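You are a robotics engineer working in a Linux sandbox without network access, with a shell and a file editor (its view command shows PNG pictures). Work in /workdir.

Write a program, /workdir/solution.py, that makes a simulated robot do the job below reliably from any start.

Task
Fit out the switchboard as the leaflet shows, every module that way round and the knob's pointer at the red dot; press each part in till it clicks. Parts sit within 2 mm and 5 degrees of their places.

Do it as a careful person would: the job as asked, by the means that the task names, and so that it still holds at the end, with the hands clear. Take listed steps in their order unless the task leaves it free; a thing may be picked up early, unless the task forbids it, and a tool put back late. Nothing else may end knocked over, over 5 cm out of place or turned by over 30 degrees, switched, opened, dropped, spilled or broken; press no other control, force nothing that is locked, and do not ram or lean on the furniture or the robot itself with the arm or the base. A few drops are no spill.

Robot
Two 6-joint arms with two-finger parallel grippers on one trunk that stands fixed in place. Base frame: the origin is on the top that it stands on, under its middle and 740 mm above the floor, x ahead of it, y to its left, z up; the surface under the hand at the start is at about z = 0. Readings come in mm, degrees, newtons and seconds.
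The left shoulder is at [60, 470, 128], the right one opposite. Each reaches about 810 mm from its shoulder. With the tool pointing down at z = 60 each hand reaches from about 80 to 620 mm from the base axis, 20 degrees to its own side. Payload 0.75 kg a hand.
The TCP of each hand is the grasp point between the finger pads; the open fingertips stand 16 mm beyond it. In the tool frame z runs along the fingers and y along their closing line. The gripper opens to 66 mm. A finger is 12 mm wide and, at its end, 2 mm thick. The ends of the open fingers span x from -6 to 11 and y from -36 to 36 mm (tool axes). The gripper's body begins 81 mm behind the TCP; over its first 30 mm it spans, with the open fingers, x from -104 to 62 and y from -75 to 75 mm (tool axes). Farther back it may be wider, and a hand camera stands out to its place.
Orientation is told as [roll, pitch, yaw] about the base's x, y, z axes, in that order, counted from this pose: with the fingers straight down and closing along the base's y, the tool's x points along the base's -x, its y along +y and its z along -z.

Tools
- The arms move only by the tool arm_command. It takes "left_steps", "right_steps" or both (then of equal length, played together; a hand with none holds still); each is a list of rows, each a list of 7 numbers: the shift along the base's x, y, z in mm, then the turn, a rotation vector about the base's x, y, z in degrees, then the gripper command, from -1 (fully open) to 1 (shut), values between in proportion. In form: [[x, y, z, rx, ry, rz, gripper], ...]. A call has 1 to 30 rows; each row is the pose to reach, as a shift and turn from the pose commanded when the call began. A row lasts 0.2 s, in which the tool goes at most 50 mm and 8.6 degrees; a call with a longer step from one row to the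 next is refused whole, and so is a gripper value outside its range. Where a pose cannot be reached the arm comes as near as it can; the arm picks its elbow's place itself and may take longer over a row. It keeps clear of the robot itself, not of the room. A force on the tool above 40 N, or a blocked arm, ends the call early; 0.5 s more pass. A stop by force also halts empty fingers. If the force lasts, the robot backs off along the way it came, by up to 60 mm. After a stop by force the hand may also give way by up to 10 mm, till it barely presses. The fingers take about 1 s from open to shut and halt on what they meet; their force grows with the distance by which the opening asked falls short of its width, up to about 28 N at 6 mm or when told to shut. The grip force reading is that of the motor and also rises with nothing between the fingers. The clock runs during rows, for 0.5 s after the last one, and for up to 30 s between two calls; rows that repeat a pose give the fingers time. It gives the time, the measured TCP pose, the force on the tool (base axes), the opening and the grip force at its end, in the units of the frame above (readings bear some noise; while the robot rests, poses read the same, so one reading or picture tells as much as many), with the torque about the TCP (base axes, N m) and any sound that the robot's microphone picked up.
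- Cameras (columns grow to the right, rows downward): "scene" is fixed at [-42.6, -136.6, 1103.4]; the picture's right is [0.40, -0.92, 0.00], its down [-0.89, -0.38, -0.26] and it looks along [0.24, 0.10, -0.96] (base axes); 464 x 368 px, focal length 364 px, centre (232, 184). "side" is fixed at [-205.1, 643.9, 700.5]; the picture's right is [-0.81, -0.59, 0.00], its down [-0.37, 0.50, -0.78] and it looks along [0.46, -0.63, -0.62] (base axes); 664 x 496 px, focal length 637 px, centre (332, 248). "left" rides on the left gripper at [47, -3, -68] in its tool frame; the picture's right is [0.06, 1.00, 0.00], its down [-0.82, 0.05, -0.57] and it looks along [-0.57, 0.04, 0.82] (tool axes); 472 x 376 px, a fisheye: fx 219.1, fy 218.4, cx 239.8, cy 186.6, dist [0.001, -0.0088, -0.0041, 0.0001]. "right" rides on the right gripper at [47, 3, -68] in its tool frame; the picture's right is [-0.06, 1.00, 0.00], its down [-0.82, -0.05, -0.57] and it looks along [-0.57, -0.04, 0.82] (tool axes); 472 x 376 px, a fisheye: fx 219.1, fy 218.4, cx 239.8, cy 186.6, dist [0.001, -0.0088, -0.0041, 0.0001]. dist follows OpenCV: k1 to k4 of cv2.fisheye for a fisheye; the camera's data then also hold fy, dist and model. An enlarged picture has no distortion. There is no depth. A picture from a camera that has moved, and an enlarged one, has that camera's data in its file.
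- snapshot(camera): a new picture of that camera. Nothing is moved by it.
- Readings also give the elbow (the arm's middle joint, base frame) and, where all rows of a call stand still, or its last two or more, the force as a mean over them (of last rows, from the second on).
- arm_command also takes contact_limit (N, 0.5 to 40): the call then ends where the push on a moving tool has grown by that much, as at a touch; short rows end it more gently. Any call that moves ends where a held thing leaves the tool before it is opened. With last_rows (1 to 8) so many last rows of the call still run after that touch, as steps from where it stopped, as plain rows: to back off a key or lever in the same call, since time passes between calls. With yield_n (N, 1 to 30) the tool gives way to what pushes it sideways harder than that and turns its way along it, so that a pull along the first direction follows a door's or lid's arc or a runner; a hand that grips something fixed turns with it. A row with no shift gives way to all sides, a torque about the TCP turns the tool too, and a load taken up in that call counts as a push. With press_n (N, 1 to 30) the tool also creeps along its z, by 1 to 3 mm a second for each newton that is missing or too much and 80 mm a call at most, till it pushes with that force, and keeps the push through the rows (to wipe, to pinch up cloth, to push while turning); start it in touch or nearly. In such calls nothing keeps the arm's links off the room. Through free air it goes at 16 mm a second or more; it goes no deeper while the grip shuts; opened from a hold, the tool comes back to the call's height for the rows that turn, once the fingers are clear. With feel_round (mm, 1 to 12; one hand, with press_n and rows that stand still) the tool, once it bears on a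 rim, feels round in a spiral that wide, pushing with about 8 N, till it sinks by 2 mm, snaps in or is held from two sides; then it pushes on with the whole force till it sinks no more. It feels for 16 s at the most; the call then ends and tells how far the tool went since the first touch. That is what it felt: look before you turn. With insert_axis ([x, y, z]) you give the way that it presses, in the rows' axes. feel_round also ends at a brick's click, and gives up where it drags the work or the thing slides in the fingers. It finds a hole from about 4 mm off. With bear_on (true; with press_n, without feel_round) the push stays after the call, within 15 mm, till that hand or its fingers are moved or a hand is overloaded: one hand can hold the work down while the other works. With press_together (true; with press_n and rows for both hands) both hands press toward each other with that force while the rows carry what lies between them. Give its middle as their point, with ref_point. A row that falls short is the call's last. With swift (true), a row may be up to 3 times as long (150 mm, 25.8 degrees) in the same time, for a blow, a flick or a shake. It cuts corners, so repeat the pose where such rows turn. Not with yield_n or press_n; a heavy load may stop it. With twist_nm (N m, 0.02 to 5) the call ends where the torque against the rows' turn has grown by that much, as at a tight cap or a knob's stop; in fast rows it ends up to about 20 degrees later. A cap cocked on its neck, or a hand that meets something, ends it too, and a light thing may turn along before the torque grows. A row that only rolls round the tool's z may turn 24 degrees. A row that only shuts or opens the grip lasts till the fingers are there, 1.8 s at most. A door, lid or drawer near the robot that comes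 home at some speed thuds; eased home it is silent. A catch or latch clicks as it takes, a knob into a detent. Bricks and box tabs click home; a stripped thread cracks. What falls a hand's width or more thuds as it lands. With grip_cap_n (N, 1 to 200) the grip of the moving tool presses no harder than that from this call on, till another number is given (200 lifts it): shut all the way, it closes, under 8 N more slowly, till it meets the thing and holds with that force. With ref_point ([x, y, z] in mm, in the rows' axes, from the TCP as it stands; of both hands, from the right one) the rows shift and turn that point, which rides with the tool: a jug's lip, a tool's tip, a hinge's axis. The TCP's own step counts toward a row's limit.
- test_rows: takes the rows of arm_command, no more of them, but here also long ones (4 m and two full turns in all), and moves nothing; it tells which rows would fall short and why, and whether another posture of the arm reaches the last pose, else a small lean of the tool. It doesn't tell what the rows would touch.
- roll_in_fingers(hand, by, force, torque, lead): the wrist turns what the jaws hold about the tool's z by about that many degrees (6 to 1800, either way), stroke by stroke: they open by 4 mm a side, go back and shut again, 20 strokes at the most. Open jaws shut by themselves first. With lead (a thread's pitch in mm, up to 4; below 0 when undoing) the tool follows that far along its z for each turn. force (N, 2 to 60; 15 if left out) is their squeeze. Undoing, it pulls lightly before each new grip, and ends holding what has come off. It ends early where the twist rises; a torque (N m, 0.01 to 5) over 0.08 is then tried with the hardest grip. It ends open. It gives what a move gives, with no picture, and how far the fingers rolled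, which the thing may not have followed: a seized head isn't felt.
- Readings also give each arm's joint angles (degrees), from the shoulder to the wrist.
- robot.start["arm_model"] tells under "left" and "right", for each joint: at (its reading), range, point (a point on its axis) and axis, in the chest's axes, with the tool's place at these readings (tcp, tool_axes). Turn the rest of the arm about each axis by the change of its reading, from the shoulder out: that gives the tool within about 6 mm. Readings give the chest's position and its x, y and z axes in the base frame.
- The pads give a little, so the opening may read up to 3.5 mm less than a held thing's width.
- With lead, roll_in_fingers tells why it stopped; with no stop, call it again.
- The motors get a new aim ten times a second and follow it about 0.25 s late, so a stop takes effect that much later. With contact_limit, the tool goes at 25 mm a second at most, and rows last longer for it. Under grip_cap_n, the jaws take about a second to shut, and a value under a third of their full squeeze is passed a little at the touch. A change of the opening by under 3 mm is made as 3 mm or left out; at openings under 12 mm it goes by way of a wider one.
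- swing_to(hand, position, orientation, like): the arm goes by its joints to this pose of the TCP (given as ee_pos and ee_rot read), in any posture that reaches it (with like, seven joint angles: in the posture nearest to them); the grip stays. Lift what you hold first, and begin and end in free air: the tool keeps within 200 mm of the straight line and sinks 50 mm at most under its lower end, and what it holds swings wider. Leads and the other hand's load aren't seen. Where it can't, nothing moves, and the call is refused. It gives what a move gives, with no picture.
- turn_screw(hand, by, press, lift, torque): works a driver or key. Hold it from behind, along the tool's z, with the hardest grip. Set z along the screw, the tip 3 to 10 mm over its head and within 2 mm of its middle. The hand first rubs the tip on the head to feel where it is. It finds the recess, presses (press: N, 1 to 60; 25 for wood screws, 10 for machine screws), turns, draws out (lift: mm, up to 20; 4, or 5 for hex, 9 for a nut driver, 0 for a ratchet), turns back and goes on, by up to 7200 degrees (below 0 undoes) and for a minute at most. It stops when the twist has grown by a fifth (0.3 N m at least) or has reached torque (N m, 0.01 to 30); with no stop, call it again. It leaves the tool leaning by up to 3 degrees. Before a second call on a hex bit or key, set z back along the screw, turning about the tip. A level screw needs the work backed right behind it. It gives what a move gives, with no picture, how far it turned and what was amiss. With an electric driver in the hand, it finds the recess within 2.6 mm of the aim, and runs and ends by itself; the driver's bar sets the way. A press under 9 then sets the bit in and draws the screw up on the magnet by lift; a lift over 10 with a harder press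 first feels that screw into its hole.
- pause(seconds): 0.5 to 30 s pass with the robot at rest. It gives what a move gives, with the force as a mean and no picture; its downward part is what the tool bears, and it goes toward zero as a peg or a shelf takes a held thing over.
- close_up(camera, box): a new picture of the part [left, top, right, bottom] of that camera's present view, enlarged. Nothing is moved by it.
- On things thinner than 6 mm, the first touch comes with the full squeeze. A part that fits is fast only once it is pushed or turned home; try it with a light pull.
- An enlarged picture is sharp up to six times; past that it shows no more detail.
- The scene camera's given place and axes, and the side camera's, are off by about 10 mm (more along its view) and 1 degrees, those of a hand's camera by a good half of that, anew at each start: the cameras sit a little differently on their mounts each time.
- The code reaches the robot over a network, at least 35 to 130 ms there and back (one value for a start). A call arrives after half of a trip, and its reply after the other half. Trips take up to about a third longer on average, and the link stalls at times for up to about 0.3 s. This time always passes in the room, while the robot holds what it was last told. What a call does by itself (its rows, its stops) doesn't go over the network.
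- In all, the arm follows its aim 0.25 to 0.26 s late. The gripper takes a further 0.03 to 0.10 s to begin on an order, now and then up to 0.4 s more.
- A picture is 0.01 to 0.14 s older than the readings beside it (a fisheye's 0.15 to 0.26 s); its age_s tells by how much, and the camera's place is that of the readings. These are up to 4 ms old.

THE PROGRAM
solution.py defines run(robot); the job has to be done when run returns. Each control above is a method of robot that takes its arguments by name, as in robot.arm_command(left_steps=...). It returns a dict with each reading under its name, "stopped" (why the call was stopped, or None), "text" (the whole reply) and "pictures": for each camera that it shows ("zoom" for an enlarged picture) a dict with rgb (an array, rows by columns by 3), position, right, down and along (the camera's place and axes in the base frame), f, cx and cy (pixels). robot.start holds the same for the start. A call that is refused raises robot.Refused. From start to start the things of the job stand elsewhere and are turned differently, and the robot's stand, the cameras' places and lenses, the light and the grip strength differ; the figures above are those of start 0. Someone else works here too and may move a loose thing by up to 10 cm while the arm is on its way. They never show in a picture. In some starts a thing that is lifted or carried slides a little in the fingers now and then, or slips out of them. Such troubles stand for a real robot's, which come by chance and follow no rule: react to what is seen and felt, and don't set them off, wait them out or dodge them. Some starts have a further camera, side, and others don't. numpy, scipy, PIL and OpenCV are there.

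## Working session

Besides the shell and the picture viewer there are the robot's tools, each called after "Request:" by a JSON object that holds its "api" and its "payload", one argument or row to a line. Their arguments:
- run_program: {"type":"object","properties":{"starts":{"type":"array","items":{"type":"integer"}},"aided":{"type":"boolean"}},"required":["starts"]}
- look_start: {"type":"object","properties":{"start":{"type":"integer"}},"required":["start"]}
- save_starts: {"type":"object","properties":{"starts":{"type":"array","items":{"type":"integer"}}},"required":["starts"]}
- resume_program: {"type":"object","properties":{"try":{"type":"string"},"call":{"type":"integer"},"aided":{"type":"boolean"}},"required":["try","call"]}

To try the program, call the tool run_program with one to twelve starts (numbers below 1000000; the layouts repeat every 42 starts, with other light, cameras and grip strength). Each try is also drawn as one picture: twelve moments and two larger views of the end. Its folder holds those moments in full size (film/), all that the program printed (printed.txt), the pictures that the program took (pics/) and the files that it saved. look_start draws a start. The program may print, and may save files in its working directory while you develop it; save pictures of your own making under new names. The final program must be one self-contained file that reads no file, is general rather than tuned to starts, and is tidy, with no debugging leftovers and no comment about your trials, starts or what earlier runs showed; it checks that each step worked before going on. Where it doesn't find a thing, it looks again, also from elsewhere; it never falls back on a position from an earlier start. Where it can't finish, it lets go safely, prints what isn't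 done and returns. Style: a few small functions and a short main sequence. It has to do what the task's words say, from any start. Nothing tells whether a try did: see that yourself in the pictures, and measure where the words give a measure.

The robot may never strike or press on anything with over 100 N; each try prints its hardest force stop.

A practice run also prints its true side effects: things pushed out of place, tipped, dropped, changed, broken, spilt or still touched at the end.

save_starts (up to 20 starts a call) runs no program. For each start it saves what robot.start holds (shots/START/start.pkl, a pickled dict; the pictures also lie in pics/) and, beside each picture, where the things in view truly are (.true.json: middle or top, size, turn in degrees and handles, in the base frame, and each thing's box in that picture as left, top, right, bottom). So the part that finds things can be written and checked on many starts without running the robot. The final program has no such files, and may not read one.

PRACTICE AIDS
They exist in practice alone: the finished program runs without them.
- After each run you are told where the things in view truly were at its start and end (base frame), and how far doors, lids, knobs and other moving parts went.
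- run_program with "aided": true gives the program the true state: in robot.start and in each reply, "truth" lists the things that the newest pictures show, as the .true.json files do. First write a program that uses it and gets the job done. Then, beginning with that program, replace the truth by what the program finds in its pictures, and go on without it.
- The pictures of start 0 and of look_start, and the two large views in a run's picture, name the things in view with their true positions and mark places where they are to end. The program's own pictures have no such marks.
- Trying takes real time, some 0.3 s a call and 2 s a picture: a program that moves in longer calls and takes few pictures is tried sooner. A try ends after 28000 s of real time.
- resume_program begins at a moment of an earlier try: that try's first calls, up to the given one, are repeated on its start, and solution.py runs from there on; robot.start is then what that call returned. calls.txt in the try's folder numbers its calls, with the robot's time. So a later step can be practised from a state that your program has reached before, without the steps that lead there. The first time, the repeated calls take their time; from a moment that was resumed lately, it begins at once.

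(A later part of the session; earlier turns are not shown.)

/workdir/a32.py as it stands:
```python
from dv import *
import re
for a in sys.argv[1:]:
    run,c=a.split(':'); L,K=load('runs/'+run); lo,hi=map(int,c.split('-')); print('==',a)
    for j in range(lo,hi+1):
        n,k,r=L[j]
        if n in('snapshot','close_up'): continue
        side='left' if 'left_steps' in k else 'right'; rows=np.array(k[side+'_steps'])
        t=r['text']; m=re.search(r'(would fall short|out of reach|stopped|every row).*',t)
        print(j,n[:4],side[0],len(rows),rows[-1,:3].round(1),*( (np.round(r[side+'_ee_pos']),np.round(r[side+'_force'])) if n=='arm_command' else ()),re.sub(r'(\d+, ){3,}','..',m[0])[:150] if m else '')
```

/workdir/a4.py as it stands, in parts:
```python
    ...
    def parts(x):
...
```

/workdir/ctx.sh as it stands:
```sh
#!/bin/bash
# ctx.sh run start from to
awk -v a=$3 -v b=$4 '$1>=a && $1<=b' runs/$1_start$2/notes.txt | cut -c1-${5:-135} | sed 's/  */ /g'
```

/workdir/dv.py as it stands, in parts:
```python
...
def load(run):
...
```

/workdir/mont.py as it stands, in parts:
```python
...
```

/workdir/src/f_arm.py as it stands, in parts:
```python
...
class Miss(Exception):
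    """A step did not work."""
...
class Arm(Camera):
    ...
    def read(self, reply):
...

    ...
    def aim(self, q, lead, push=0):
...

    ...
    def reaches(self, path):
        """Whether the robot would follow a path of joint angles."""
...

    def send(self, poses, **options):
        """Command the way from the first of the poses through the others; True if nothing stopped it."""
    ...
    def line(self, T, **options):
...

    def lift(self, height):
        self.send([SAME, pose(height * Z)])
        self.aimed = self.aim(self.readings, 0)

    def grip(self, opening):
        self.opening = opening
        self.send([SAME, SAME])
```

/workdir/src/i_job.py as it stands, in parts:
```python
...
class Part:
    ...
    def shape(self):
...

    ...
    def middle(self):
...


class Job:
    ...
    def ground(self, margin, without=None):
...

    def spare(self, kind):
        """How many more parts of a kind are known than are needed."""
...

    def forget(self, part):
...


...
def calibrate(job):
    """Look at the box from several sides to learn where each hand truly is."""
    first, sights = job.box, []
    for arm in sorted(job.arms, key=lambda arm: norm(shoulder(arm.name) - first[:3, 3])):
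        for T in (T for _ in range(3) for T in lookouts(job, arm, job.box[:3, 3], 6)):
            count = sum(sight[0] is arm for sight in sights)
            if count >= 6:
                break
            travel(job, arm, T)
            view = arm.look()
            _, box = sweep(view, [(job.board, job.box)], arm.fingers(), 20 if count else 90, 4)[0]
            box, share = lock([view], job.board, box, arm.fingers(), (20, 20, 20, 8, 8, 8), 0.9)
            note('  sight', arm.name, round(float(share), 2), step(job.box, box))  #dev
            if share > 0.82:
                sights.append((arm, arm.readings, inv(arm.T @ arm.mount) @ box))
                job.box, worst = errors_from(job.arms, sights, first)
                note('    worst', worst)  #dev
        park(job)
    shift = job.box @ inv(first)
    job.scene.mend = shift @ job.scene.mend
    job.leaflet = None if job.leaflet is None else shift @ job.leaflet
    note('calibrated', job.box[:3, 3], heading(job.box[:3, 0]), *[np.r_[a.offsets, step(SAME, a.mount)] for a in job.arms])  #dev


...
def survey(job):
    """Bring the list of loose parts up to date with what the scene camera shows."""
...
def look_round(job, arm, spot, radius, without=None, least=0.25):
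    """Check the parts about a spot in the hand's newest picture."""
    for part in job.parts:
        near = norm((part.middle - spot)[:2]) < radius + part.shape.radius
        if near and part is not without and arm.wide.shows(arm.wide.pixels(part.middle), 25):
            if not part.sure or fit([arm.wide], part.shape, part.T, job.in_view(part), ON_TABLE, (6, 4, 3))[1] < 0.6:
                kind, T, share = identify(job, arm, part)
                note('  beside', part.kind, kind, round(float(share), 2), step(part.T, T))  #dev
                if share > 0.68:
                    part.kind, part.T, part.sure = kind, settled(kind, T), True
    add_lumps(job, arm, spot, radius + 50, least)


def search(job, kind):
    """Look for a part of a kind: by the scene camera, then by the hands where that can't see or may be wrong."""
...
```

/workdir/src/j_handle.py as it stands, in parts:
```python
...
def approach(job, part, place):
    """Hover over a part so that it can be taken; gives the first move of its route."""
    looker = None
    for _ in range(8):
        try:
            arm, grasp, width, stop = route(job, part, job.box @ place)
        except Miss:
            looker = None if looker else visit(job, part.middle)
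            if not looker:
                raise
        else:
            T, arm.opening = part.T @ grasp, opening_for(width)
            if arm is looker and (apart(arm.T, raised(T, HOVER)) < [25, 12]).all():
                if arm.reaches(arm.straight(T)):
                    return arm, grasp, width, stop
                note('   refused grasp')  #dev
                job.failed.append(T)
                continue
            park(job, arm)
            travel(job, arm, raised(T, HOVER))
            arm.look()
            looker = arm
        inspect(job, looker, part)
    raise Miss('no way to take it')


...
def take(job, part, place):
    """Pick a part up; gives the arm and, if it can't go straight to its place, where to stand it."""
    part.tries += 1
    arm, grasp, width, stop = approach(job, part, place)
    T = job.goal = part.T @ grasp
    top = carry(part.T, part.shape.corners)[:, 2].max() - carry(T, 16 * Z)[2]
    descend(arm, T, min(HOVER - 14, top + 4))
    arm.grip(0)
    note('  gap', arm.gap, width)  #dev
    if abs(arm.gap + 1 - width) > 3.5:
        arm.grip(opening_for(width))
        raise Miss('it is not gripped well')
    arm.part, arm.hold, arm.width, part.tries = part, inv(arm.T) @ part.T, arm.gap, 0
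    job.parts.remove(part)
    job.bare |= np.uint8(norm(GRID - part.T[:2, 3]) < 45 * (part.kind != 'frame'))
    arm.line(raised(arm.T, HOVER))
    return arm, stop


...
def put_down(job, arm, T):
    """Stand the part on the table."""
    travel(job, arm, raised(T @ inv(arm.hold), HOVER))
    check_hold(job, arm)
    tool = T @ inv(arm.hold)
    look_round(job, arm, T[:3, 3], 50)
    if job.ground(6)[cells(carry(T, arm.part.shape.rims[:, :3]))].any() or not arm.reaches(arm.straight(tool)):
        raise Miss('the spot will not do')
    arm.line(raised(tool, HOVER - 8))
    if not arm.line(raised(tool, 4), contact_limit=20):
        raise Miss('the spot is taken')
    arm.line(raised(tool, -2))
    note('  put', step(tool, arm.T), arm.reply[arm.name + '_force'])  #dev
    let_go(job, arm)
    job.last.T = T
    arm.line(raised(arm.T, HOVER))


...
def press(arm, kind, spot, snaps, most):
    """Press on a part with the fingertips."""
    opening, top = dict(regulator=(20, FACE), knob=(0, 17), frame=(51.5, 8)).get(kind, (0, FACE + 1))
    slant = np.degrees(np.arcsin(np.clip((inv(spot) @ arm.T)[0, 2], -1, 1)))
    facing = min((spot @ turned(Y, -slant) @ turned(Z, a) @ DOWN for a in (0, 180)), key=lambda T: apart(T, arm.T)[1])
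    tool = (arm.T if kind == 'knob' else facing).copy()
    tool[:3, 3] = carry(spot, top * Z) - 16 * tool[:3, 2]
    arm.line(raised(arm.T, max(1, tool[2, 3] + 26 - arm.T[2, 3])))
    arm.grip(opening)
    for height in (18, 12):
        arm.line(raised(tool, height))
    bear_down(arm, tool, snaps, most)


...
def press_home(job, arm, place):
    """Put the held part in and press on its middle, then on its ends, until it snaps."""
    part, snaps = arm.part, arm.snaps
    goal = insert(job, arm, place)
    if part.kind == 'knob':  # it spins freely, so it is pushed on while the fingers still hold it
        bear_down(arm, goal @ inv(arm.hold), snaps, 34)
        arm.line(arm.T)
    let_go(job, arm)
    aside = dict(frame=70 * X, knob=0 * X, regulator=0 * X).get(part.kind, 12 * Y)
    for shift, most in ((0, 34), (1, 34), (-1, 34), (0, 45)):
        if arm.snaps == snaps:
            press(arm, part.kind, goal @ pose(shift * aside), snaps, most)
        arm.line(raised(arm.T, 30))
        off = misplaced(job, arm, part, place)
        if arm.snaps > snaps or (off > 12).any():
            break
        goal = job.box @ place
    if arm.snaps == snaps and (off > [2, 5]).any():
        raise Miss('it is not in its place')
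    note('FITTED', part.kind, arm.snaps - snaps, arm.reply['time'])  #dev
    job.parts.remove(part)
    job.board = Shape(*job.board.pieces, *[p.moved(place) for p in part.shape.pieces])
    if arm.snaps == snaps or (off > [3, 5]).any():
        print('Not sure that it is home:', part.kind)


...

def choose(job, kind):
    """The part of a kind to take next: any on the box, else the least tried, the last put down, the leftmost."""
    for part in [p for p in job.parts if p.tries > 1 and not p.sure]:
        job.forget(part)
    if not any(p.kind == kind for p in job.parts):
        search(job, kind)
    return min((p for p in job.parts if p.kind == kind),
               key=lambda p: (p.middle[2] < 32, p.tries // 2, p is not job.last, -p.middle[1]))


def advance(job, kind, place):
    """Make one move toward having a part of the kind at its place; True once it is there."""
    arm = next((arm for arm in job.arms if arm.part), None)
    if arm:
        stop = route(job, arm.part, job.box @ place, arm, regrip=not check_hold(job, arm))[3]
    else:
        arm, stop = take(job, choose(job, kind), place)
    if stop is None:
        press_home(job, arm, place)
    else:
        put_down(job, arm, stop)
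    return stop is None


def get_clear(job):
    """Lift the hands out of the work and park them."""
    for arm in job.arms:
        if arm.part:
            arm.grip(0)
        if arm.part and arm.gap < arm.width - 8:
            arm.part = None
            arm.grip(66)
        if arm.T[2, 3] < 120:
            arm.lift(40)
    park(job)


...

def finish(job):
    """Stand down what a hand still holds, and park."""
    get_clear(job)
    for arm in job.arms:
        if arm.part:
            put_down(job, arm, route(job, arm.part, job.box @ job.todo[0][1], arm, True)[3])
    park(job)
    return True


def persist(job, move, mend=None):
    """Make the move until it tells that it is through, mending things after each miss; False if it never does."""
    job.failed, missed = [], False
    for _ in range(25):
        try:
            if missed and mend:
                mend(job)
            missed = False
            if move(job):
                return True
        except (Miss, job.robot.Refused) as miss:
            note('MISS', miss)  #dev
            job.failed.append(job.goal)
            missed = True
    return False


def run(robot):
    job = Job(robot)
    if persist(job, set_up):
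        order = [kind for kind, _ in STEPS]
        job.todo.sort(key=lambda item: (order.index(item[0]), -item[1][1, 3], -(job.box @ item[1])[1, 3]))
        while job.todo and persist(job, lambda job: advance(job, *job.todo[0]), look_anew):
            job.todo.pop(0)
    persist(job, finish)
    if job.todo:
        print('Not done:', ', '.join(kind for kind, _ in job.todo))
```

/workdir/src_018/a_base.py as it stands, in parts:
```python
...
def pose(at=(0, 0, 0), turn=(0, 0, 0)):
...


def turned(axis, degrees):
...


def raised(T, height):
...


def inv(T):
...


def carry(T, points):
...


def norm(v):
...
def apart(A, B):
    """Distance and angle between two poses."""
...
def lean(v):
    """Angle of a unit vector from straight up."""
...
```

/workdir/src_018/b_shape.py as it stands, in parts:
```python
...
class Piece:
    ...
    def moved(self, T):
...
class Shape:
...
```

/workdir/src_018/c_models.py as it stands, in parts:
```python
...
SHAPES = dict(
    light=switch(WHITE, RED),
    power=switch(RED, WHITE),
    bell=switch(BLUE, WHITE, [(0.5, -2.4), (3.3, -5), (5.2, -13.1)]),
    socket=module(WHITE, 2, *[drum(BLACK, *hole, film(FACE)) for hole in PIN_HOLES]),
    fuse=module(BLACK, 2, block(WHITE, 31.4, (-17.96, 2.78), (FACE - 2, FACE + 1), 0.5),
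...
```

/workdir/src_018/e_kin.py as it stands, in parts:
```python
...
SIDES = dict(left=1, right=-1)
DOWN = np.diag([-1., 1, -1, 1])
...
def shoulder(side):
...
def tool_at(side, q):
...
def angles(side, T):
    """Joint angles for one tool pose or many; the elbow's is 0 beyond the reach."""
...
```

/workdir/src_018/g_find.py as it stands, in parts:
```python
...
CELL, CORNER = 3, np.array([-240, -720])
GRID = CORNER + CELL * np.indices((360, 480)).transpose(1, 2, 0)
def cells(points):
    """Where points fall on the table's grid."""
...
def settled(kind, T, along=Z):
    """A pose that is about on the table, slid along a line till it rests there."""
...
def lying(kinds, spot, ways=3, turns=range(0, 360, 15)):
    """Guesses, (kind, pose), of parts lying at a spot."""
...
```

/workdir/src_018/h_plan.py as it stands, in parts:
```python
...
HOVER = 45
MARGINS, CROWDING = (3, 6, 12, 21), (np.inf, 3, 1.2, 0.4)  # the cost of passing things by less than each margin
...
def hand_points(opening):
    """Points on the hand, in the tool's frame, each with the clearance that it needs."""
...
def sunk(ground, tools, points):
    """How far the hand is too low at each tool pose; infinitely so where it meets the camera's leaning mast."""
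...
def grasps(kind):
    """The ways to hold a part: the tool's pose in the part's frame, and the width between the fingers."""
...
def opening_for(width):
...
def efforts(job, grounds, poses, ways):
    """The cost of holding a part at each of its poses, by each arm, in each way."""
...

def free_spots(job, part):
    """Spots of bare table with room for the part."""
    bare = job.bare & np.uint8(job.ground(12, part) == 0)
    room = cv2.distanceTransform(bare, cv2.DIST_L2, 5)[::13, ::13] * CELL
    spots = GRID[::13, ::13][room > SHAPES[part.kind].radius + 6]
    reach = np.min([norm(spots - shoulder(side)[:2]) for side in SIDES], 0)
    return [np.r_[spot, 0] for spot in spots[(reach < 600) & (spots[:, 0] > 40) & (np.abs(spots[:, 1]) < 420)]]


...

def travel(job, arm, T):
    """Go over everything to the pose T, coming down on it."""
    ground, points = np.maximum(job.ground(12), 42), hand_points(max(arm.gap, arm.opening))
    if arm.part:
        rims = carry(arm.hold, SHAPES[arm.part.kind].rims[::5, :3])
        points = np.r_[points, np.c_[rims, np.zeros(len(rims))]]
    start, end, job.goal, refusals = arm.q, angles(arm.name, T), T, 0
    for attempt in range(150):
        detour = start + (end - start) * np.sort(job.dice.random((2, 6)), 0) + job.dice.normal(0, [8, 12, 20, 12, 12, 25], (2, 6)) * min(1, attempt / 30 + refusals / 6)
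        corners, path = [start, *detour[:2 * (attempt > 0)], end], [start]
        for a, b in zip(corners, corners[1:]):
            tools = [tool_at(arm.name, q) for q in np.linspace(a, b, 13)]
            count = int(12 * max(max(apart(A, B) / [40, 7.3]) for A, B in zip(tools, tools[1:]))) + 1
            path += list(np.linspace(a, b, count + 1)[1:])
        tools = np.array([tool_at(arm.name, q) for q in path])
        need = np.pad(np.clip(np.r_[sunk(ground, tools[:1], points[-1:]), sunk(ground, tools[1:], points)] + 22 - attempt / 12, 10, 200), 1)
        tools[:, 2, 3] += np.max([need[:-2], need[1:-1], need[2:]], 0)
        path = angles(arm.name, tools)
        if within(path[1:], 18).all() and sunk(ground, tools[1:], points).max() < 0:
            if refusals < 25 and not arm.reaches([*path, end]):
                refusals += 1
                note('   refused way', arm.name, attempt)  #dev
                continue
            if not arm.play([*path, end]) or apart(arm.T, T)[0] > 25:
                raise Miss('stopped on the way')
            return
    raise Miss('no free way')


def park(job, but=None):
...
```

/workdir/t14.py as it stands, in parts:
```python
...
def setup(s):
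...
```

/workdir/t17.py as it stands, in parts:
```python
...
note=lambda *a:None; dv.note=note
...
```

```bash
cd /workdir; grep -n "FITTED" runs/022_start65/notes.txt | head -6;  ./ctx.sh 022 65 30 62 | grep "lump\|frame"; ./ctx.sh 022 65 285 470
```

```text
83: 145 FITTED light 1 213.30
117: 205 FITTED light 1 285.10
152: 269 FITTED light 1 371.90
189: 336 FITTED light 1 457.90
283: 529 FITTED light 1 778.20
313: 570 FITTED regulator 1 819.90
 52 frame 1691 [457.48 341.85 7.1 ] 0.99
 53 frame 2256 [ 446.64 -254.3 7.13] 0.99
 54 lump scene [ 318 -162] socket [ 316. -164. 15.] 1 -89 1.00
 55 lump scene [204 246] socket [203. 240. 15.] 0 -129 1.00
 56 lump scene [348 327] regulator [345. 322. 21.] 1 -20 0.97
 57 lump scene [ 219 -177] light [ 220. -177. 11.] 84 -70 0.86
 58 lump scene [144 135] light [143. 135. 11.] 85 -16 0.88
 59 lump scene [ 33 207] light [ 35. 210. 11.] 84 -133 0.95
 60 lump scene [324 234] light [330. 239. 11.] 85 135 0.87
 61 lump scene [102 -27] fuse [107. -30. 15.] 1 -12 0.80
 62 lump scene [ 174 -291] light [ 173. -291. 11.] 84 -178 0.84
 286 hold 0.92 [-0.9 0.31 1.26 0.2 -0.5 0.16]
 290 put [ 0.56 0.71 0.5 0.31 0. -0.27] [0.1, 0.2, 5.4]
 292 route light left cost 1.00 0.00 lean 0.00 direct
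 298 inspect light 1.00 [ 1.38 2.07 -0.63 0.62 0.13 -0.37]
 299 beside fuse fuse 0.75 [ 0.76 -1.44 -3.76 -0.19 0.14 -0.9 ]
 299 route light left cost 0.00 0.00 lean 0.00 direct
 303 down [-0.31 -0.62 -0.46 0.04 0.01 -0.15]
 304 gap 43.60 45.14
 309 hold 0.91 [-0.31 -0.73 0.35 0.37 0.06 0.46]
 309 box 0.96 [-0.63 0.41 -0.2 0.1 0.06 -0.01]
 309 off [ 1.74 0.27 48.64 -0.19 -0.73 -0.45] 1.94
 312 hold 0.91 [ 0.1 0.14 -0.14 0. 0.12 -0.06]
 312 box 0.96 [ 0.28 0.13 -0.38 0.05 0.08 0. ]
 312 off [ 0.24 -0.42 36.09 -0.16 0.22 -0.03] 0.49
 315 hold 0.91 [-0.54 0.17 0.05 0.11 -0.1 0.04]
 315 box 0.97 [-0.15 -0.22 -0.01 -0.01 0.1 -0. ]
 315 off [ 0.83 -0.24 29.35 -0.26 0.26 0.1 ] 0.91
 318 hold 0.93 [ 0.44 -0.14 -0.73 -0.46 0.01 -0.26]
 318 box 0.92 [ 0.03 0.15 -0.26 0.09 -0.04 0.03]
 318 off [-0.99 -0.11 23.18 0.25 0. 0.36] 1.14
 321 hold 0.92 [-0.01 -0.01 0.61 0.36 0. 0.29]
 321 box 0.93 [-0.01 -0.09 0.13 0.09 -0.01 -0.01]
 321 off [ 0.27 0.65 23.81 -0.15 -0.18 -0.32] 0.81
 322 in [-0.28 0.27 13.62 -0.07 -0.3 0.01] [1.9, -2.0, 5.3] 3
 323 in [-0.11 0.11 9.12 0.18 0.11 0.09] [1.8, -2.3, 7.3] 3
 329 press 4 [-0.13 1.35 6.11 -0.09] [-3.2, 6.2, 5.3] 0
 330 press 8 [ 0.34 0.62 4.85 -0.11] [0.0, 0.8, 12.4] 0
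 331 press 12 [ 1.65 1. 3.78 -0.03] [0.4, 1.2, 16.2] 0
 332 press 16 [ 1.04 0.82 -0.91 -0.03] [-0.3, 2.9, 16.4] 1
 335 box 0.99 [-0.11 -0.34 -0.22 0.02 0.1 -0.07]
 336 seated 0.99 [-0.59 0.09 -0.27 0.4 1.22 0.36]
 336 FITTED light 1 457.90
 340 lump scene [156 270] socket [155. 268. 15.] 0 -125 1.00
 340 search light [ 364. -276. 11.]
 343 beside frame frame 0.88 [ 0.21 -1. 0.85 0.4 0.36 0.3 ]
 344 beside socket socket 0.93 [ 0.74 0.43 -1.06 0.28 -0.06 0.12]
 345 beside bell bell 0.79 [ 1.24 -0.29 -1.95 0.18 0.22 -0.41]
 346 beside knob knob 1.00 [ 0.8 -0.67 -1.5 -0.13 0.75 -0.26]
 346 search light [ -36 -315 0]
 350 lump right [ 30 -384] fuse [ 20. -396. 15.] 180 -135 0.44
 350 search light [ 510 -516 0]
 353 search light [ 219 -525 0]
 356 search light [-78 45 0]
 362 lump left [-30 -54] fuse [-10. -48. 22.] 84 73 0.40
 362 search light [-81 282 0]
 365 search light [ -84 -138 0]
 372 beside power power 0.88 [0.56 1.65 0.09 0.37 0.41 0.68]
 372 search light [387 135 0]
 377 search light [ -60 -555 0]
 383 lump right [ -66 -411] regulator [ -60. -438. 20.] 180 46 0.33
 383 search light [447 408 0]
 388 search light [ 450 -318 0]
 394 lump right [ 576 -228] socket [ 605. -218. 22.] 84 164 0.41
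 394 search light [411 -6 0]
 397 search light [-81 165 0]
 402 search light [ 447. -254. 11.]
 407 search light [ 316. -164. 15.]
 410 search light [ 47. -144. 11.]
 414 poor socket 0.00
 414 beside fuse socket 0.00 [ 10.09 -10.6 0. 0. 0. 0. ]
 415 lump right [ 45 -39] fuse [ 25. -28. 23.] 79 -13 0.35
 415 search light [ 364. -276. 11.]
 419 poor fuse 0.45
 419 beside socket fuse 0.45 [ -0.13 -0.63 0.03 -1.87 -0.76 -179.82]
 419 search light [ 349. -377. 9.]
 423 poor light 0.00
 423 beside bell light 0.00 [0.39 4.18 0. 0. 0. 0. ]
 423 search light [179. 320. 11.]
 429 beside power power 0.80 [ 2.82 0.26 0.2 0.29 0.11 -0.44]
 430 poor socket 0.17
 430 beside socket fuse 0.27 [ 0.4 11.77 30.11 -150.76 97.7 -0.35]
 430 search light [155. 268. 15.]
 434 beside socket socket 1.00 [ 1.28 1. 0.29 0.7 0.97 -0.08]
 434 MISS not found
 438 box [294.15 51.7 40.18] -80.96 0.96
 440 frame 1665 [457.48 341.85 7.08] 0.98
 441 frame 2387 [ 446.64 -254.3 7.14] 0.99
 442 lump scene [156 273] socket [155. 268. 15.] 0 -125 0.99
 443 lump scene [ 318 -162] socket [ 316. -164. 15.] 1 -89 1.00
 444 lump scene [348 327] regulator [345. 322. 21.] 2 -20 0.98
 445 lump scene [144 135] light [143. 135. 11.] 85 -16 0.87
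 446 lump scene [102 -27] fuse [107. -30. 15.] 1 -12 0.79
 447 lump scene [ 48 -147] power [ 47. -144. 11.] 83 -24 0.77
 448 lump scene [ 357 -273] bell [ 364. -276. 11.] 85 87 0.85
 449 lump scene [ 348 -375] knob [ 349. -377. 9.] 1 36 1.00
 450 on box light [318. 130. 59.] 2 0.00
 450 route light left cost 1.20 12.50 lean 90.00 [163.86 52. 8.9 ]
 455 inspect light 0.80 [ 0.36 1.74 -1. 0.65 -0.85 -0.05]
 455 route light left cost 0.20 12.50 lean 90.00 [163.86 52. 8.9 ]
 459 down [ 0.55 -1.48 1.17 -0.23 0.08 0.22]
 460 gap 28.00 30
 465 hold 0.67 [ 0.11 0.34 -0.7 -0.69 0.6 -0.45]
 469 put [ 0.22 0.7 -0.15 -0.19 0.46 0.26] [0.9, -3.5, 11.2]
```

```bash
cd /workdir; python3 a32.py 022_start56:73-73 022_start56:79-80 022_start56:757-757 022_start56:763-764 022_start61:728-728 022_start61:734-735 | cut -c1-250;  ./ctx.sh 022 65 62 292 | grep "lump\|beside\|poor\|inspect\|route"
```

```text
== 022_start56:73-73
73 test l 5 [ -2.1   0.2 -45.2] would fall short: row ..5 (row 1: the arm would meet the robot's body; short by 11.0 mm and 0.0 degrees; no clear posture reaches the last pose from h
== 022_start56:79-80
79 test l 5 [ -2.5  -2.6 -45.4] would fall short: row ..5 (row 1: the arm would meet the robot's body; short by 13.0 mm and 0.0 degrees; no clear posture reaches the last pose from h
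80 test l 5 [ -2.5  -2.6 -45.4] would fall short: row ..5 (row 1: the arm would meet the robot's body; short by 13.0 mm and 0.0 degrees; no clear posture reaches the last pose from h
== 022_start56:757-757
757 test r 5 [ -2.5  -2.  -47.2] would fall short: row ..5 (row 1: the arm would meet the robot's body; short by 15.0 mm and 1.0 degrees; no clear posture reaches the last pose from h
== 022_start56:763-764
763 test r 5 [ -3.4   0.1 -45.6] would fall short: row ..5 (row 1: the arm would meet the robot's body; short by 23.0 mm and 1.0 degrees; no clear posture reaches the last pose from h
764 test r 5 [ -3.4   0.1 -45.6] would fall short: row ..5 (row 1: the arm would meet the robot's body; short by 23.0 mm and 1.0 degrees; no clear posture reaches the last pose from h
== 022_start61:728-728
728 test r 5 [ -0.1  -2.5 -46.1] would fall short: row ..5 (row 2: the arm would meet the robot's body; short by 9.0 mm and 0.0 degrees; no clear posture reaches the last pose from he
== 022_start61:734-735
734 test r 5 [ -3.2  -1.3 -44.6] would fall short: row ..5 (row 2: the arm would meet the robot's body; short by 8.0 mm and 0.0 degrees; no clear posture reaches the last pose from he
735 test r 5 [ -3.2  -1.3 -44.6] would fall short: row ..5 (row 2: the arm would meet the robot's body; short by 8.0 mm and 0.0 degrees; no clear posture reaches the last pose from he
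 62 lump scene [ 174 -291] light [ 173. -291. 11.] 84 -178 0.84
 63 lump scene [ 48 -147] power [ 47. -144. 11.] 83 -24 0.77
 64 lump scene [ 357 -273] bell [ 364. -276. 11.] 85 87 0.85
 65 lump scene [ 348 -375] knob [ 349. -377. 9.] 1 36 1.00
 66 lump scene [180 312] power [179. 320. 11.] 85 -180 0.90
 66 route light left cost 1.20 12.00 lean 90.00 [470. 190.86 8.9 ]
 70 inspect light 0.84 [ 2.17 -0.7 -0.03 -0.72 0.53 -0.34]
 70 beside frame frame 0.91 [ 1.94 -0.23 1.6 0.06 -0.45 -0.01]
 71 beside regulator regulator 0.99 [ 2.31 0.19 -0.27 0.17 -0.19 0.02]
 71 route light left cost 0.30 12.00 lean 90.00 [470. 190.86 8.9 ]
 87 route light left cost 2.60 6.70 lean 49.00 [306. 255. 0.]
 91 inspect light 0.89 [-0.18 1.64 -0.56 0.2 -0.38 0.45]
 91 route light left cost 1.70 6.70 lean 49.00 [306. 255. 0.]
 107 route light left cost 1.00 0.00 lean 0.00 direct
 111 inspect light 0.99 [-0.64 -1.54 0.14 -0.71 0.06 -0.39]
 111 route light left cost 0.00 0.00 lean 0.00 direct
 145 route light left cost 2.50 7.20 lean 49.00 [ 72. 138. 0.]
 149 inspect light 1.00 [ 1.47 2.02 -0.64 0.44 -0.22 -0.19]
 149 route light left cost 1.50 7.20 lean 49.00 [ 72. 138. 0.]
 160 beside light bell 0.75 [ 0.52 1.87 -0.25 -51.64 -171.69 -15.84]
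 166 route light left cost 1.00 0.00 lean 0.00 direct
 171 inspect light 0.92 [-0.27 -0.01 -0.98 0.03 -0.63 0.16]
 171 route light left cost 0.00 0.00 lean 0.00 direct
 205 route light right cost 2.40 7.30 lean 49.00 [111. 60. 0.]
 211 inspect light 0.98 [ 0.57 0.09 -0.35 -0.16 0.26 0.02]
 211 route light right cost 2.60 6.50 lean 42.00 [111. 60. 0.]
 227 route light left cost 1.00 0.00 lean 0.00 direct
 234 inspect light 1.00 [-0.18 1.75 -0.83 0.23 0.43 0.17]
 235 poor fuse 0.61
 235 beside fuse fuse 0.61 [ 0.58 1.28 -1.94 1.03 -0.94 -0.3 ]
 235 route light left cost 0.00 0.00 lean 0.00 direct
 269 route light right cost 6.70 7.90 lean 49.00 [111. 60. 0.]
 275 inspect light 0.99 [ 1.35 -0.22 0.76 -0.17 0.12 0.07]
 275 route light right cost 5.60 7.90 lean 49.00 [111. 60. 0.]
 292 route light left cost 1.00 0.00 lean 0.00 direct
```

```bash
cd /workdir; cp -r src src_022; python3 - <<'E'
def sub(f,a,b):
    s=open('src/'+f).read(); assert s.count(a)==1,(f,a,s.count(a)); open('src/'+f,'w').write(s.replace(a,b))
def cut(f,a,b,new):
    s=open('src/'+f).read(); i=s.index(a); j=s.index(b,i) if b else len(s); open('src/'+f,'w').write(s[:i]+new+s[j:])
cut('f_arm.py','    def lift(self','    def grip(','''    def lift(self, height):
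        """Go straight up, as far as the arm reaches."""
        try:
            self.line(raised(self.T, height))
        except Miss:
            self.send([tool_at(self.name, self.aimed), raised(tool_at(self.name, self.aim(self.readings, 0)), height)])
            self.aimed = self.aim(self.readings, 0)

''')
cut('h_plan.py','def free_spots(','def travel(','''def stands(job, part, ways):
    """The poses in which a part can be stood on bare table, in so many of its ways."""
    room = cv2.distanceTransform(job.bare & np.uint8(job.ground(12, part) == 0), cv2.DIST_L2, 5) * CELL
    spots = GRID[::13, ::13][room[::13, ::13] > min(40, part.shape.radius + 6)]
    reach = np.min([norm(spots - shoulder(side)[:2]) for side in SIDES], 0)
    spots = spots[(reach < 600) & (spots[:, 0] > 40) & (np.abs(spots[:, 1]) < 420)]
    poses = [T for spot in spots for _, T in lying([part.kind], np.r_[spot, 0], ways, range(0, 360, 30))]
    return np.array([T for T in poses if room[cells(carry(T, part.shape.rims[::8, :3]))].min() > 6]).reshape(-1, 4, 4)


def route(job, part, goal):
    """The first move of the cheapest chain, by way of the table, to the goal: arm, grasp, width and where to."""
    ways = grasps(part.kind)
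    grounds, tools = np.array([job.ground(margin, part) for margin in MARGINS]), np.array([grasp for grasp, _ in ways])
    start = efforts(job, grounds, [settled(part.kind, part.T)], ways)[0]
    finish = efforts(job, grounds[:1], [raised(goal, 6)], ways)[0]
    fitting = (tools[:, 2, 2] < -0.88) & (np.abs(tools[:, 0, 3]) < 10) & ((np.abs(tools[:, 1, 1]) > 0.95) | (part.kind == 'knob'))
    finish += np.where(fitting, 20 * (1 + tools[:, 2, 2]) + np.abs(tools[:, 0, 3]) / 20, np.inf)
    for a, arm in enumerate(job.arms):
        start[a] += [min(1, max(apart(arm.T, raised(part.T @ grasp, HOVER)) / [100, 40])) for grasp in tools]
    onward = finish
    for count, enough in ((1, 5), (3, 23), (6, 1e9)):
        if not np.isfinite(start.min()) or (start + onward).min() <= start.min() + enough:
            break
        stops = stands(job, part, count)
        stopping = efforts(job, grounds[:3], stops, ways)
        far = (norm(stops[:, :3, 3] - part.T[:3, 3]) + norm(stops[:, :3, 3] - goal[:3, 3])) / 400
        for _ in range(4):
            later = stopping + ((stopping + onward).min((1, 2), initial=np.inf) + 3 + far)[:, None, None]
            onward = np.minimum(finish, later.min(0, initial=np.inf))
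    a, g = np.unravel_index((start + onward).argmin(), start.shape)
    if not np.isfinite(start[a, g] + onward[a, g]):
        raise Miss('no way to bring it')
    note('  route', part.kind, job.arms[a].name, 'cost', start[a, g].round(1), onward[a, g].round(1), 'lean', lean(-tools[g][:3, 2]).round(), 'direct' if finish[a, g] <= onward[a, g] else stops[later[:, a, g].argmin()][:3, 3])  #dev
    return job.arms[a], *ways[g], None if finish[a, g] <= onward[a, g] else stops[later[:, a, g].argmin()]


def any_stop(job, arm):
    """The easiest pose in which to stand the held part down; a little high where the fingers would meet the table."""
    stops, grasp = stands(job, arm.part, 6), inv(arm.hold)
    grounds = np.array([job.ground(margin) for margin in MARGINS])
    if len(stops):
        stops[:, 2, 3] += np.clip(sunk(0 * grounds[0], stops @ grasp, hand_points(opening_for(arm.gap))) + 0.5, 0, 15)
        cost = efforts(job, grounds, stops, [(grasp, arm.gap)])[:, job.arms.index(arm), 0] + stops[:, 2, 3] / 2
        if np.isfinite(cost.min()):
            return stops[(cost + norm(stops[:, :3, 3] - job.box[:3, 3]) / 200).argmin()]
    raise Miss('no room to stand it')


''')
sub('i_job.py','''                if share > 0.68:
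                    part.kind''','''                if share > (0.68 if kind == part.kind else 0.85):
                    part.kind''')
sub('i_job.py','''    park(job)
    survey(job)
    unknown''','''    park(job)
    job.parts = [p for p in job.parts if job.spare(p.kind) <= 0]
    survey(job)
    unknown''')
sub('j_handle.py','''    for _ in range(8):
        try:
            arm, grasp''','''    for count in range(12):
        try:
            arm, grasp''')
sub('j_handle.py','''                job.failed.append(T)
                continue
''','''                job.failed += [T, T]
                continue
            job.failed += [job.goal] * (count > 2)
''')
sub('j_handle.py','''    if not arm.line(raised(tool, 4), contact_limit=20):
        raise Miss('the spot is taken')
    arm.line(raised(tool, -2))
''','''    if arm.line(raised(tool, 4), contact_limit=20):
        arm.line(raised(tool, -2))
    elif arm.T[2, 3] > tool[2, 3] + 14:
        raise Miss('the spot is taken')
''')
sub('j_handle.py','''    job.last.T = T
    arm.line(raised(arm.T, HOVER))''','''    job.last.T = T
    arm.lift(HOVER)''')
sub('j_handle.py','''    arm.line(raised(arm.T, HOVER))
    return arm, stop''','''    arm.lift(HOVER)
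    return arm, stop''')
sub('j_handle.py','''    arm.line(raised(arm.T, max(1, tool[2, 3] + 26 - arm.T[2, 3])))''','''    arm.lift(max(1, tool[2, 3] + 26 - arm.T[2, 3]))''')
sub('j_handle.py','''        arm.line(raised(arm.T, 30))
''','''        arm.lift(30)
''')
sub('j_handle.py',"(off > [3, 5]).any():\n        print","(off > 5).any():\n        print")
cut('j_handle.py','def choose(','def get_clear(','''def choose(job, kind):
    """The part of a kind to take next: any on the box, else the least tried, the last put down, the one on that side."""
    for part in [p for p in job.parts if p.tries > 1 and not p.sure]:
        job.forget(part)
    if not any(p.kind == kind for p in job.parts):
        search(job, kind)
    places = [(job.box @ place)[1, 3] for other, place in job.todo if other == kind]
    return min((p for p in job.parts if p.kind == kind),
               key=lambda p: (p.middle[2] < 32, p.tries // 2, p is not job.last, p.middle[1] * (np.mean(places) - places[0])))


def empty_hands(job):
    for arm in job.arms:
        if arm.part:
            put_down(job, arm, any_stop(job, arm))


def advance(job):
    """Make one move toward having the next part at its place; True once it is there."""
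    kind, place = job.todo[0]
    empty_hands(job)
    arm, stop = take(job, choose(job, kind), place)
    if stop is None:
        press_home(job, arm, place)
    else:
        put_down(job, arm, stop)
    return stop is None


''')
cut('j_handle.py','def finish(','def persist(','''def finish(job):
    get_clear(job)
    empty_hands(job)
    park(job)
    return True


''')
cut('j_handle.py','def run(',None,'''def run(robot):
    job = Job(robot)
    if persist(job, set_up):
        while job.todo and persist(job, advance, look_anew):
            job.todo.pop(0)
    persist(job, finish)
    if job.todo:
        print('Not done:', ', '.join(kind for kind, _ in job.todo))
''')
E
./make.sh dev; cat t17.py | head -40; cat dv.py
```

```text
1530 solution.py
from t14 import *
import dv
note=lambda *a:None; dv.note=note
# can every part be taken at all, lying on either side, other parts still there?
for s in range(int(sys.argv[1]),42,int(sys.argv[2])):
    job=setup(s); out=[]
    for p in job.parts:
        ways=grasps(p.kind); g=np.array([job.ground(m,p) for m in MARGINS])
        Ts=[p.T]
        if lean(p.T[:3,2])>45:
            m=carry(p.T,SHAPES[p.kind].middle); Ts.append(pose(m)@turned(Z,180)@pose(-m)@p.T)
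        c=efforts(job,g,Ts,ways)
        for T,cc in zip(Ts,c):
            if not np.isfinite(cc).any() or cc.min()>5: out.append((p.kind,carry(T,SHAPES[p.kind].middle)[:2].round().tolist(),round(heading(T[:3,2])),float(cc.min().round(1))))
    if out: print(s,out,flush=True)
# dev helpers: load the sources into one namespace
import glob, pickle, json, sys, time
for _f in sorted(glob.glob('/workdir/src/*.py')): exec(compile(open(_f).read(), _f, 'exec'))
from mont import mont
def note(*a): print(*[f"{x:.2f}" if isinstance(x,(float,np.floating)) else x for x in a])
def keep(**k): pass
np.set_printoptions(precision=2, suppress=True, linewidth=170)
def draw(view, items, scale=1, others=(), img=None):
    im = np.clip(view.rgb[..., ::-1],0,255).astype('u1').copy() if img is None else img
    if img is None and scale != 1: im = cv2.resize(im, None, fx=scale, fy=scale, interpolation=cv2.INTER_CUBIC)
    for shape, T in items:
        _, p, u, n, a, b = outline(view, shape, T, list(others))
        for x in u: cv2.circle(im, tuple(np.round(((x + .5) * scale - .5)*8).astype(int)), 6, (255, 0, 255), -1, cv2.LINE_AA, 3)
    return im
KIND={'light':'light','bell':'bell','power':'power','socket':'socket','fuse':'fuse','fan':'regulator','regulator':'knob','cover':'frame','switch':'box'}
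def kind_of(t): return KIND[t['name'].split()[0]]
def true_poses(t):
    k=kind_of(t); c=np.array(t['centre']); R=turned(Z,t['yaw'])
    if k=='box': return [pose([c[0],c[1],40])@R@pose((0,-11,0))]
    h=t['size'][2]/2
    if t['tilt']>45: return [pose(c)@R@turned(Y,s*t['tilt'])@pose((0,0,-h)) for s in (1,-1)]
    return [pose(c)@R@pose((0,0,-h))]
def tool_of(e):
    T=np.eye(4); T[:3,:3]=e['R']; T[:3,3]=e['p']; return T
from scipy.spatial import cKDTree
def bundle(obs, names, iters=3, reach=4, verbose=True):
    """obs: list of dict(views, kind, T, others, sigma[, subs]); refines G[names] and the poses."""
    for it in range(iters):
        S0=build(); SS=[]
        for n in names:
            G[n]+=0.02; SS.append(build()); G[n]-=0.02
        kinds={o['kind'] for o in obs}|{k for o in obs for k,_ in o.get('subs',[])}
        maps={}
        for k in kinds:
            key=lambda r: np.c_[r[:,:3],(r[:,6:9]+r[:,9:12])*2]
            maps[k]=[S[k].rims[cKDTree(key(S[k].rims)).query(key(S0[k].rims))[1]]-S0[k].rims for S in SS]
        H=np.diag([1/25.]*len(names)); g=np.zeros(len(names)); res=[]
        for o in obs:
            subs=o.get('subs',[(o['kind'],np.eye(4))]); rows=[]
            for rep in range(2):
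              rows=[]
              for i,(k,P) in enumerate(subs):
                T=o['T']@P; oth=list(o['others'])+[(S0[kk],o['T']@PP) for j,(kk,PP) in enumerate(subs) if j!=i]
                for v in o['views']:
                    idx,p,u,n,a,b=outline(v,S0[k],T,oth)
                    if 'keep' in o:
                        m=o['keep'](p); idx,p,u,n,a,b=[x[m] for x in (idx,p,u,n,a,b)]
                    if len(p)<3: continue
                    off,c=edges(v,u,n,a,b,reach)
                    f=lambda TT,pp: ((v.pixels(carry(TT@P,pp))-u)*n).sum(1)
                    Jp=np.stack([f(stepped(o['T'],0.01*d),p)/0.01 for d in np.eye(6)],1)
                    r=S0[k].rims[idx]; outv=(p-r[:,:3])/np.maximum(r[:,12:],1e-9)
                    Js=np.stack([f(o['T'],p+m[idx,:3]+outv*m[idx,12:])/0.02 for m in maps[k]],1) if rep else np.zeros((len(p),len(names)))
                    rows.append(np.c_[Jp,Js,-off,c])
              if not rows: break
              A=np.vstack(rows); J=A[:,:-2]; r=A[:,-2]; w=A[:,-1]/(1+(r/(reach/3))**2)**2
              HH=J.T@(J*w[:,None]); gg=J.T@(w*r); HH[:6,:6]+=np.diag(np.array(o['sigma'],float)**-2)
              if 'T0' in o: gg[:6]+=step(o['T0'],o['T'])*np.array(o['sigma'],float)**-2
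              o['T']=stepped(o['T'],-np.linalg.solve(HH[:6,:6],gg[:6]))
            if not rows: continue
            K=np.linalg.solve(HH[:6,:6],HH[:6,6:]); H+=HH[6:,6:]-HH[6:,:6]@K; g+=gg[6:]-K.T@gg[:6]
            res.append(np.median(np.abs(r[A[:,-1]>0.1])) if (A[:,-1]>0.1).any() else 9)
        d=-np.linalg.solve(H,g)
        for n,x in zip(names,d): G[n]+=x
        if verbose: print('res',np.round(np.median(res),3),' '.join(f'{n}={G[n]:.2f}' for n in names))
    print('sd',' '.join(f'{n}={s:.2f}' for n,s in zip(names,np.sqrt(np.diag(np.linalg.inv(H))))))
    SHAPES.update(build())
def fingers_of(tool,gap): return [(SHAPES['finger'],tool@pose((0,gap/2,0))),(SHAPES['finger'],tool@turned(Z,180)@pose((0,gap/2,0)))]
def load(run):
    R=pickle.load(open(run+'/rec.pkl','rb')); return R['log'],R['kept']
def pic(L,i):
    n,k,r=L[i]; p=dict(list(r['pictures'].values())[0]); p['rgb']=cv2.imdecode(p['rgb'],1); return p
def views_of(L,k):
    """wide and newest view for a kept record"""
    i=k['call']; j=max(n for n in range(i+1) if L[n][0]=='snapshot')
    w=View(pic(L,j)); m=k['cam']@inv(w.T); w.T=k['cam']
    if L[i][0]=='close_up' and k['what']!='box':
        z=View(pic(L,i),w.gain); z.T=m@z.T; return w,z
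    return w,w
def tile(ims,cols,path,size=(400,330)):
    out=[]
    for im in ims:
        s=min(size[0]/im.shape[1],size[1]/im.shape[0]); im=cv2.resize(im,None,fx=s,fy=s,interpolation=cv2.INTER_AREA); c=np.zeros((size[1],size[0],3),'u1'); c[:im.shape[0],:im.shape[1]]=im[:size[1],:size[0]]; out.append(c)
    out+=[out[0]*0]*(-len(out)%cols); cv2.imwrite(path,np.vstack([np.hstack(out[i:i+cols]) for i in range(0,len(out),cols)]))
class Fake:
    def __init__(s,st): s.start=st
def state(run,call):
    L,K=load('runs/'+run); S=[s for s in pickle.load(open(f'runs/{run}/states.pkl','rb')) if s['call']==call][-1]
    job=Job(Fake(L[0][2])); job.box,job.leaflet,job.bare,job.todo=S['box'],S['leaflet'],S['bare'],S['todo']; job.parts=[Part(k,T) for k,T in S['parts']]; job.scene.mend=S['mend']
    for k,p in [(k,p) for k,ps in STEPS for p in ps]:
        if not any(np.allclose(p,q) for _,q in job.todo): job.board=Shape(*job.board.pieces,*[x.moved(p) for x in SHAPES[k].pieces])
    for a,s in zip(job.arms,S['arms']): a.q,a.T,a.offsets,a.mount,a.hold,a.gap=s['q'],s['T'],s['offsets'],s['mount'],s['hold'],s['gap']
    return job,L,K
def truth_at(L,call):
    th={}
    for n,k,r in L[:call+1]:
        if n=='start' or k.get('camera')=='scene' and n=='snapshot': th=r.get('truth') or th
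    return th
```

```bash
cd /workdir; cat t14.py | head -40; nproc
```

```text
from dv import *
class Fake:
    def __init__(s,st): s.start=st
def setup(s):
    st=pickle.load(open(f'shots/{s}/start.pkl','rb')); job=Job(Fake(st)); th={}
    for cam in ('scene','side','left','right'):
        for t in json.load(open(f'shots/{s}/pics/000_{cam}.true.json'))['things']: th[(t['name'],tuple(t['centre']))]=t
    for t in th.values():
        if kind_of(t)=='box': job.box=true_poses(t)[0]
        else: job.parts.append(Part(kind_of(t),true_poses(t)[0] if t['tilt']<45 or kind_of(t)=='frame' else pose((*t['centre'][:2],0),t['yaw']*Z)@RESTS[kind_of(t)][1+s%2]))
    v=View(st['pictures']['scene'])
    sl,k,T=ranked(v,[('leaflet',pose((540,0,0),a*Z)) for a in range(-24,25,4)],[],180,8)[0]
    job.leaflet,_=fit([v],SHAPES['leaflet'],T,[],(15,15,1,.1,.1,4),(8,5,3))
    job.bare[(GRID[...,0]>-70)&(GRID[...,0]<700)&(np.abs(GRID[...,1])<600)]=1
    return job
if __name__=='__main__':
  note=lambda *a:None
  import dv; dv.note=note
  for s in range(int(sys.argv[1]),42,int(sys.argv[2])):
    job=setup(s); out=[]; t0=time.time()
    for arm in job.arms:
        arm.q=angles(arm.name,pose((330,560*SIDES[arm.name],230))@DOWN); arm.T=tool_at(arm.name,arm.q)
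        def play(path,arm=arm,**k): arm.q=path[-1]; arm.T=tool_at(arm.name,arm.q); return True
        arm.play=play; arm.reaches=lambda p:True
    for kind,places in STEPS:
        for place in sorted(places,key=lambda p:-(job.box@p)[1,3]):
            part=max((p for p in job.parts if p.kind==kind),key=lambda p:p.T[1,3]); goal=job.box@place; w=''
            try:
                for k in range(6):
                    arm,g,width,target=route(job,part,goal); w+=arm.name[0]; target=goal if target is None else target
                    park(job,arm); arm.gap=arm.opening=opening_for(width); travel(job,arm,raised(part.T@g,HOVER)); arm.part,arm.hold,arm.gap=part,inv(g),width; job.parts.remove(part)
                    try: travel(job,arm,raised(target@g,HOVER))
                    finally: arm.part=None; job.parts.append(part)
                    part.T=target
                    if target is goal: w+=str(int(lean(-g[:3,2]).round())) if lean(-g[:3,2])>1 else ''; break
            except Miss as e: w+='!!!'+kind+':'+str(e)
            out.append(w); job.parts.remove(part); job.board=Shape(*job.board.pieces,*[p.moved(place) for p in SHAPES[kind].pieces])
    print(s,round(time.time()-t0),' '.join(out),flush=True)
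2
```

```bash
cd /workdir; cat > t20.py <<'E'
from t14 import *
import dv
note=lambda *a:None; dv.note=note
for s in range(int(sys.argv[1]),42,int(sys.argv[2])):
    job=setup(s); out=[]; t0=time.time()
    st=pickle.load(open(f'shots/{s}/start.pkl','rb'))
    for arm in job.arms:
        arm.q=angles(arm.name,pose((330,560*SIDES[arm.name],230))@DOWN); arm.T=tool_at(arm.name,arm.q)
        def play(path,arm=arm,**k): arm.q=path[-1]; arm.T=tool_at(arm.name,arm.q); return True
        arm.play=play; arm.reaches=lambda p:True
    for p in job.parts:
        if p.kind=='frame': job.bare[norm(GRID-p.T[:2,3])<90]=0
    while job.todo:
        kind,place=job.todo[0]; goal=job.box@place; w=''; part=choose(job,kind)
        if kind=='frame' and part.T[:3,0]@goal[:3,0]<0: part.T=part.T@turned(Z,180)
        if kind in sys.argv[3:] or len(sys.argv)<4:
          try:
            for k in range(6):
                arm,g,width,target=route(job,part,goal); w+=arm.name[0]; target=goal if target is None else target
                park(job,arm); arm.gap=arm.opening=opening_for(width); travel(job,arm,raised(part.T@g,HOVER)); arm.part,arm.hold,arm.gap=part,inv(g),width; job.parts.remove(part)
                try:
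                    if k==0: any_stop(job,arm)
                    travel(job,arm,raised(target@g,HOVER))
                finally: arm.part=None; job.parts.append(part)
                part.T=target
                if target is goal: w+=str(int(lean(-g[:3,2]).round())) if lean(-g[:3,2])>1 else ''; w+='(%d)'%angles(arm.name,goal@g)[2] if kind=='frame' else ''; break
          except Miss as e: w+='!!!'+kind+':'+str(e)
          out.append(w)
        job.parts.remove(part); job.board=Shape(*job.board.pieces,*[p.moved(place) for p in SHAPES[kind].pieces]); job.todo.pop(0)
    print(s,round(time.time()-t0),' '.join(out),flush=True)
E
export OMP_NUM_THREADS=1; (timeout 550 python3 t20.py 0 2 frame knob > o1.txt 2>&1 &) ; timeout 550 python3 t20.py 1 2 frame knob > o2.txt 2>&1; sleep 5; cat o1.txt o2.txt | sort -n | tr '\n' ';'
```

```text
0 1 r7 l7(72) r(92);1 2 r lr(95) r(109);2 1 r14 r14(63) l(72);3 1 r14 l14(46) r(84);4 1 r14 l7(42) r(80);5 8 rl7 l(73) r7(66);6 1 r14 l7(63) r14(58);7 1 r7 l(67) r7(58);8 1 r7 l(69) r(79);9 1 r r7(67) l(67);10 1 r21 l(66) r7(69);11 1 r r(80) ll(99);12 1 r r(85) l14(62);13 1 r r(95) l(82);14 1 r r14(63) l(88);15 1 r7 r(66) l(87);16 1 r7 r(72) l7(67);17 1 r14 l7(68) r14(61);18 1 r l14(56) r(86);19 1 r r7(64) l(87);20 1 r7 l(63) r14(63);21 1 r21 l(80) r(72);22 1 r r(71) l7(59);23 1 r7 l(77) r7(63);24 1 r7 l7(72) r(71);25 1 r14 l(72) r14(62);26 1 r r7(68) l(90);27 1 r7 r(75) l(71);28 1 r7 l(76) r7(58);29 1 r l7(62) rr(88);30 1 r r(97) l(67);31 1 r l14(49) r7(65);32 1 r14 r7(62) l7(68);33 1 r l14(49) r(83);34 1 r r(85) l(78);35 1 r r(70) l7(63);36 1 r l7(47) r(66);37 1 r7 lr(103) r(116);38 1 r7 l(46) r(85);39 1 r l14(52) r(82);40 1 r21 l(73) rl(85);41 1 r l14(49) r(83);
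```

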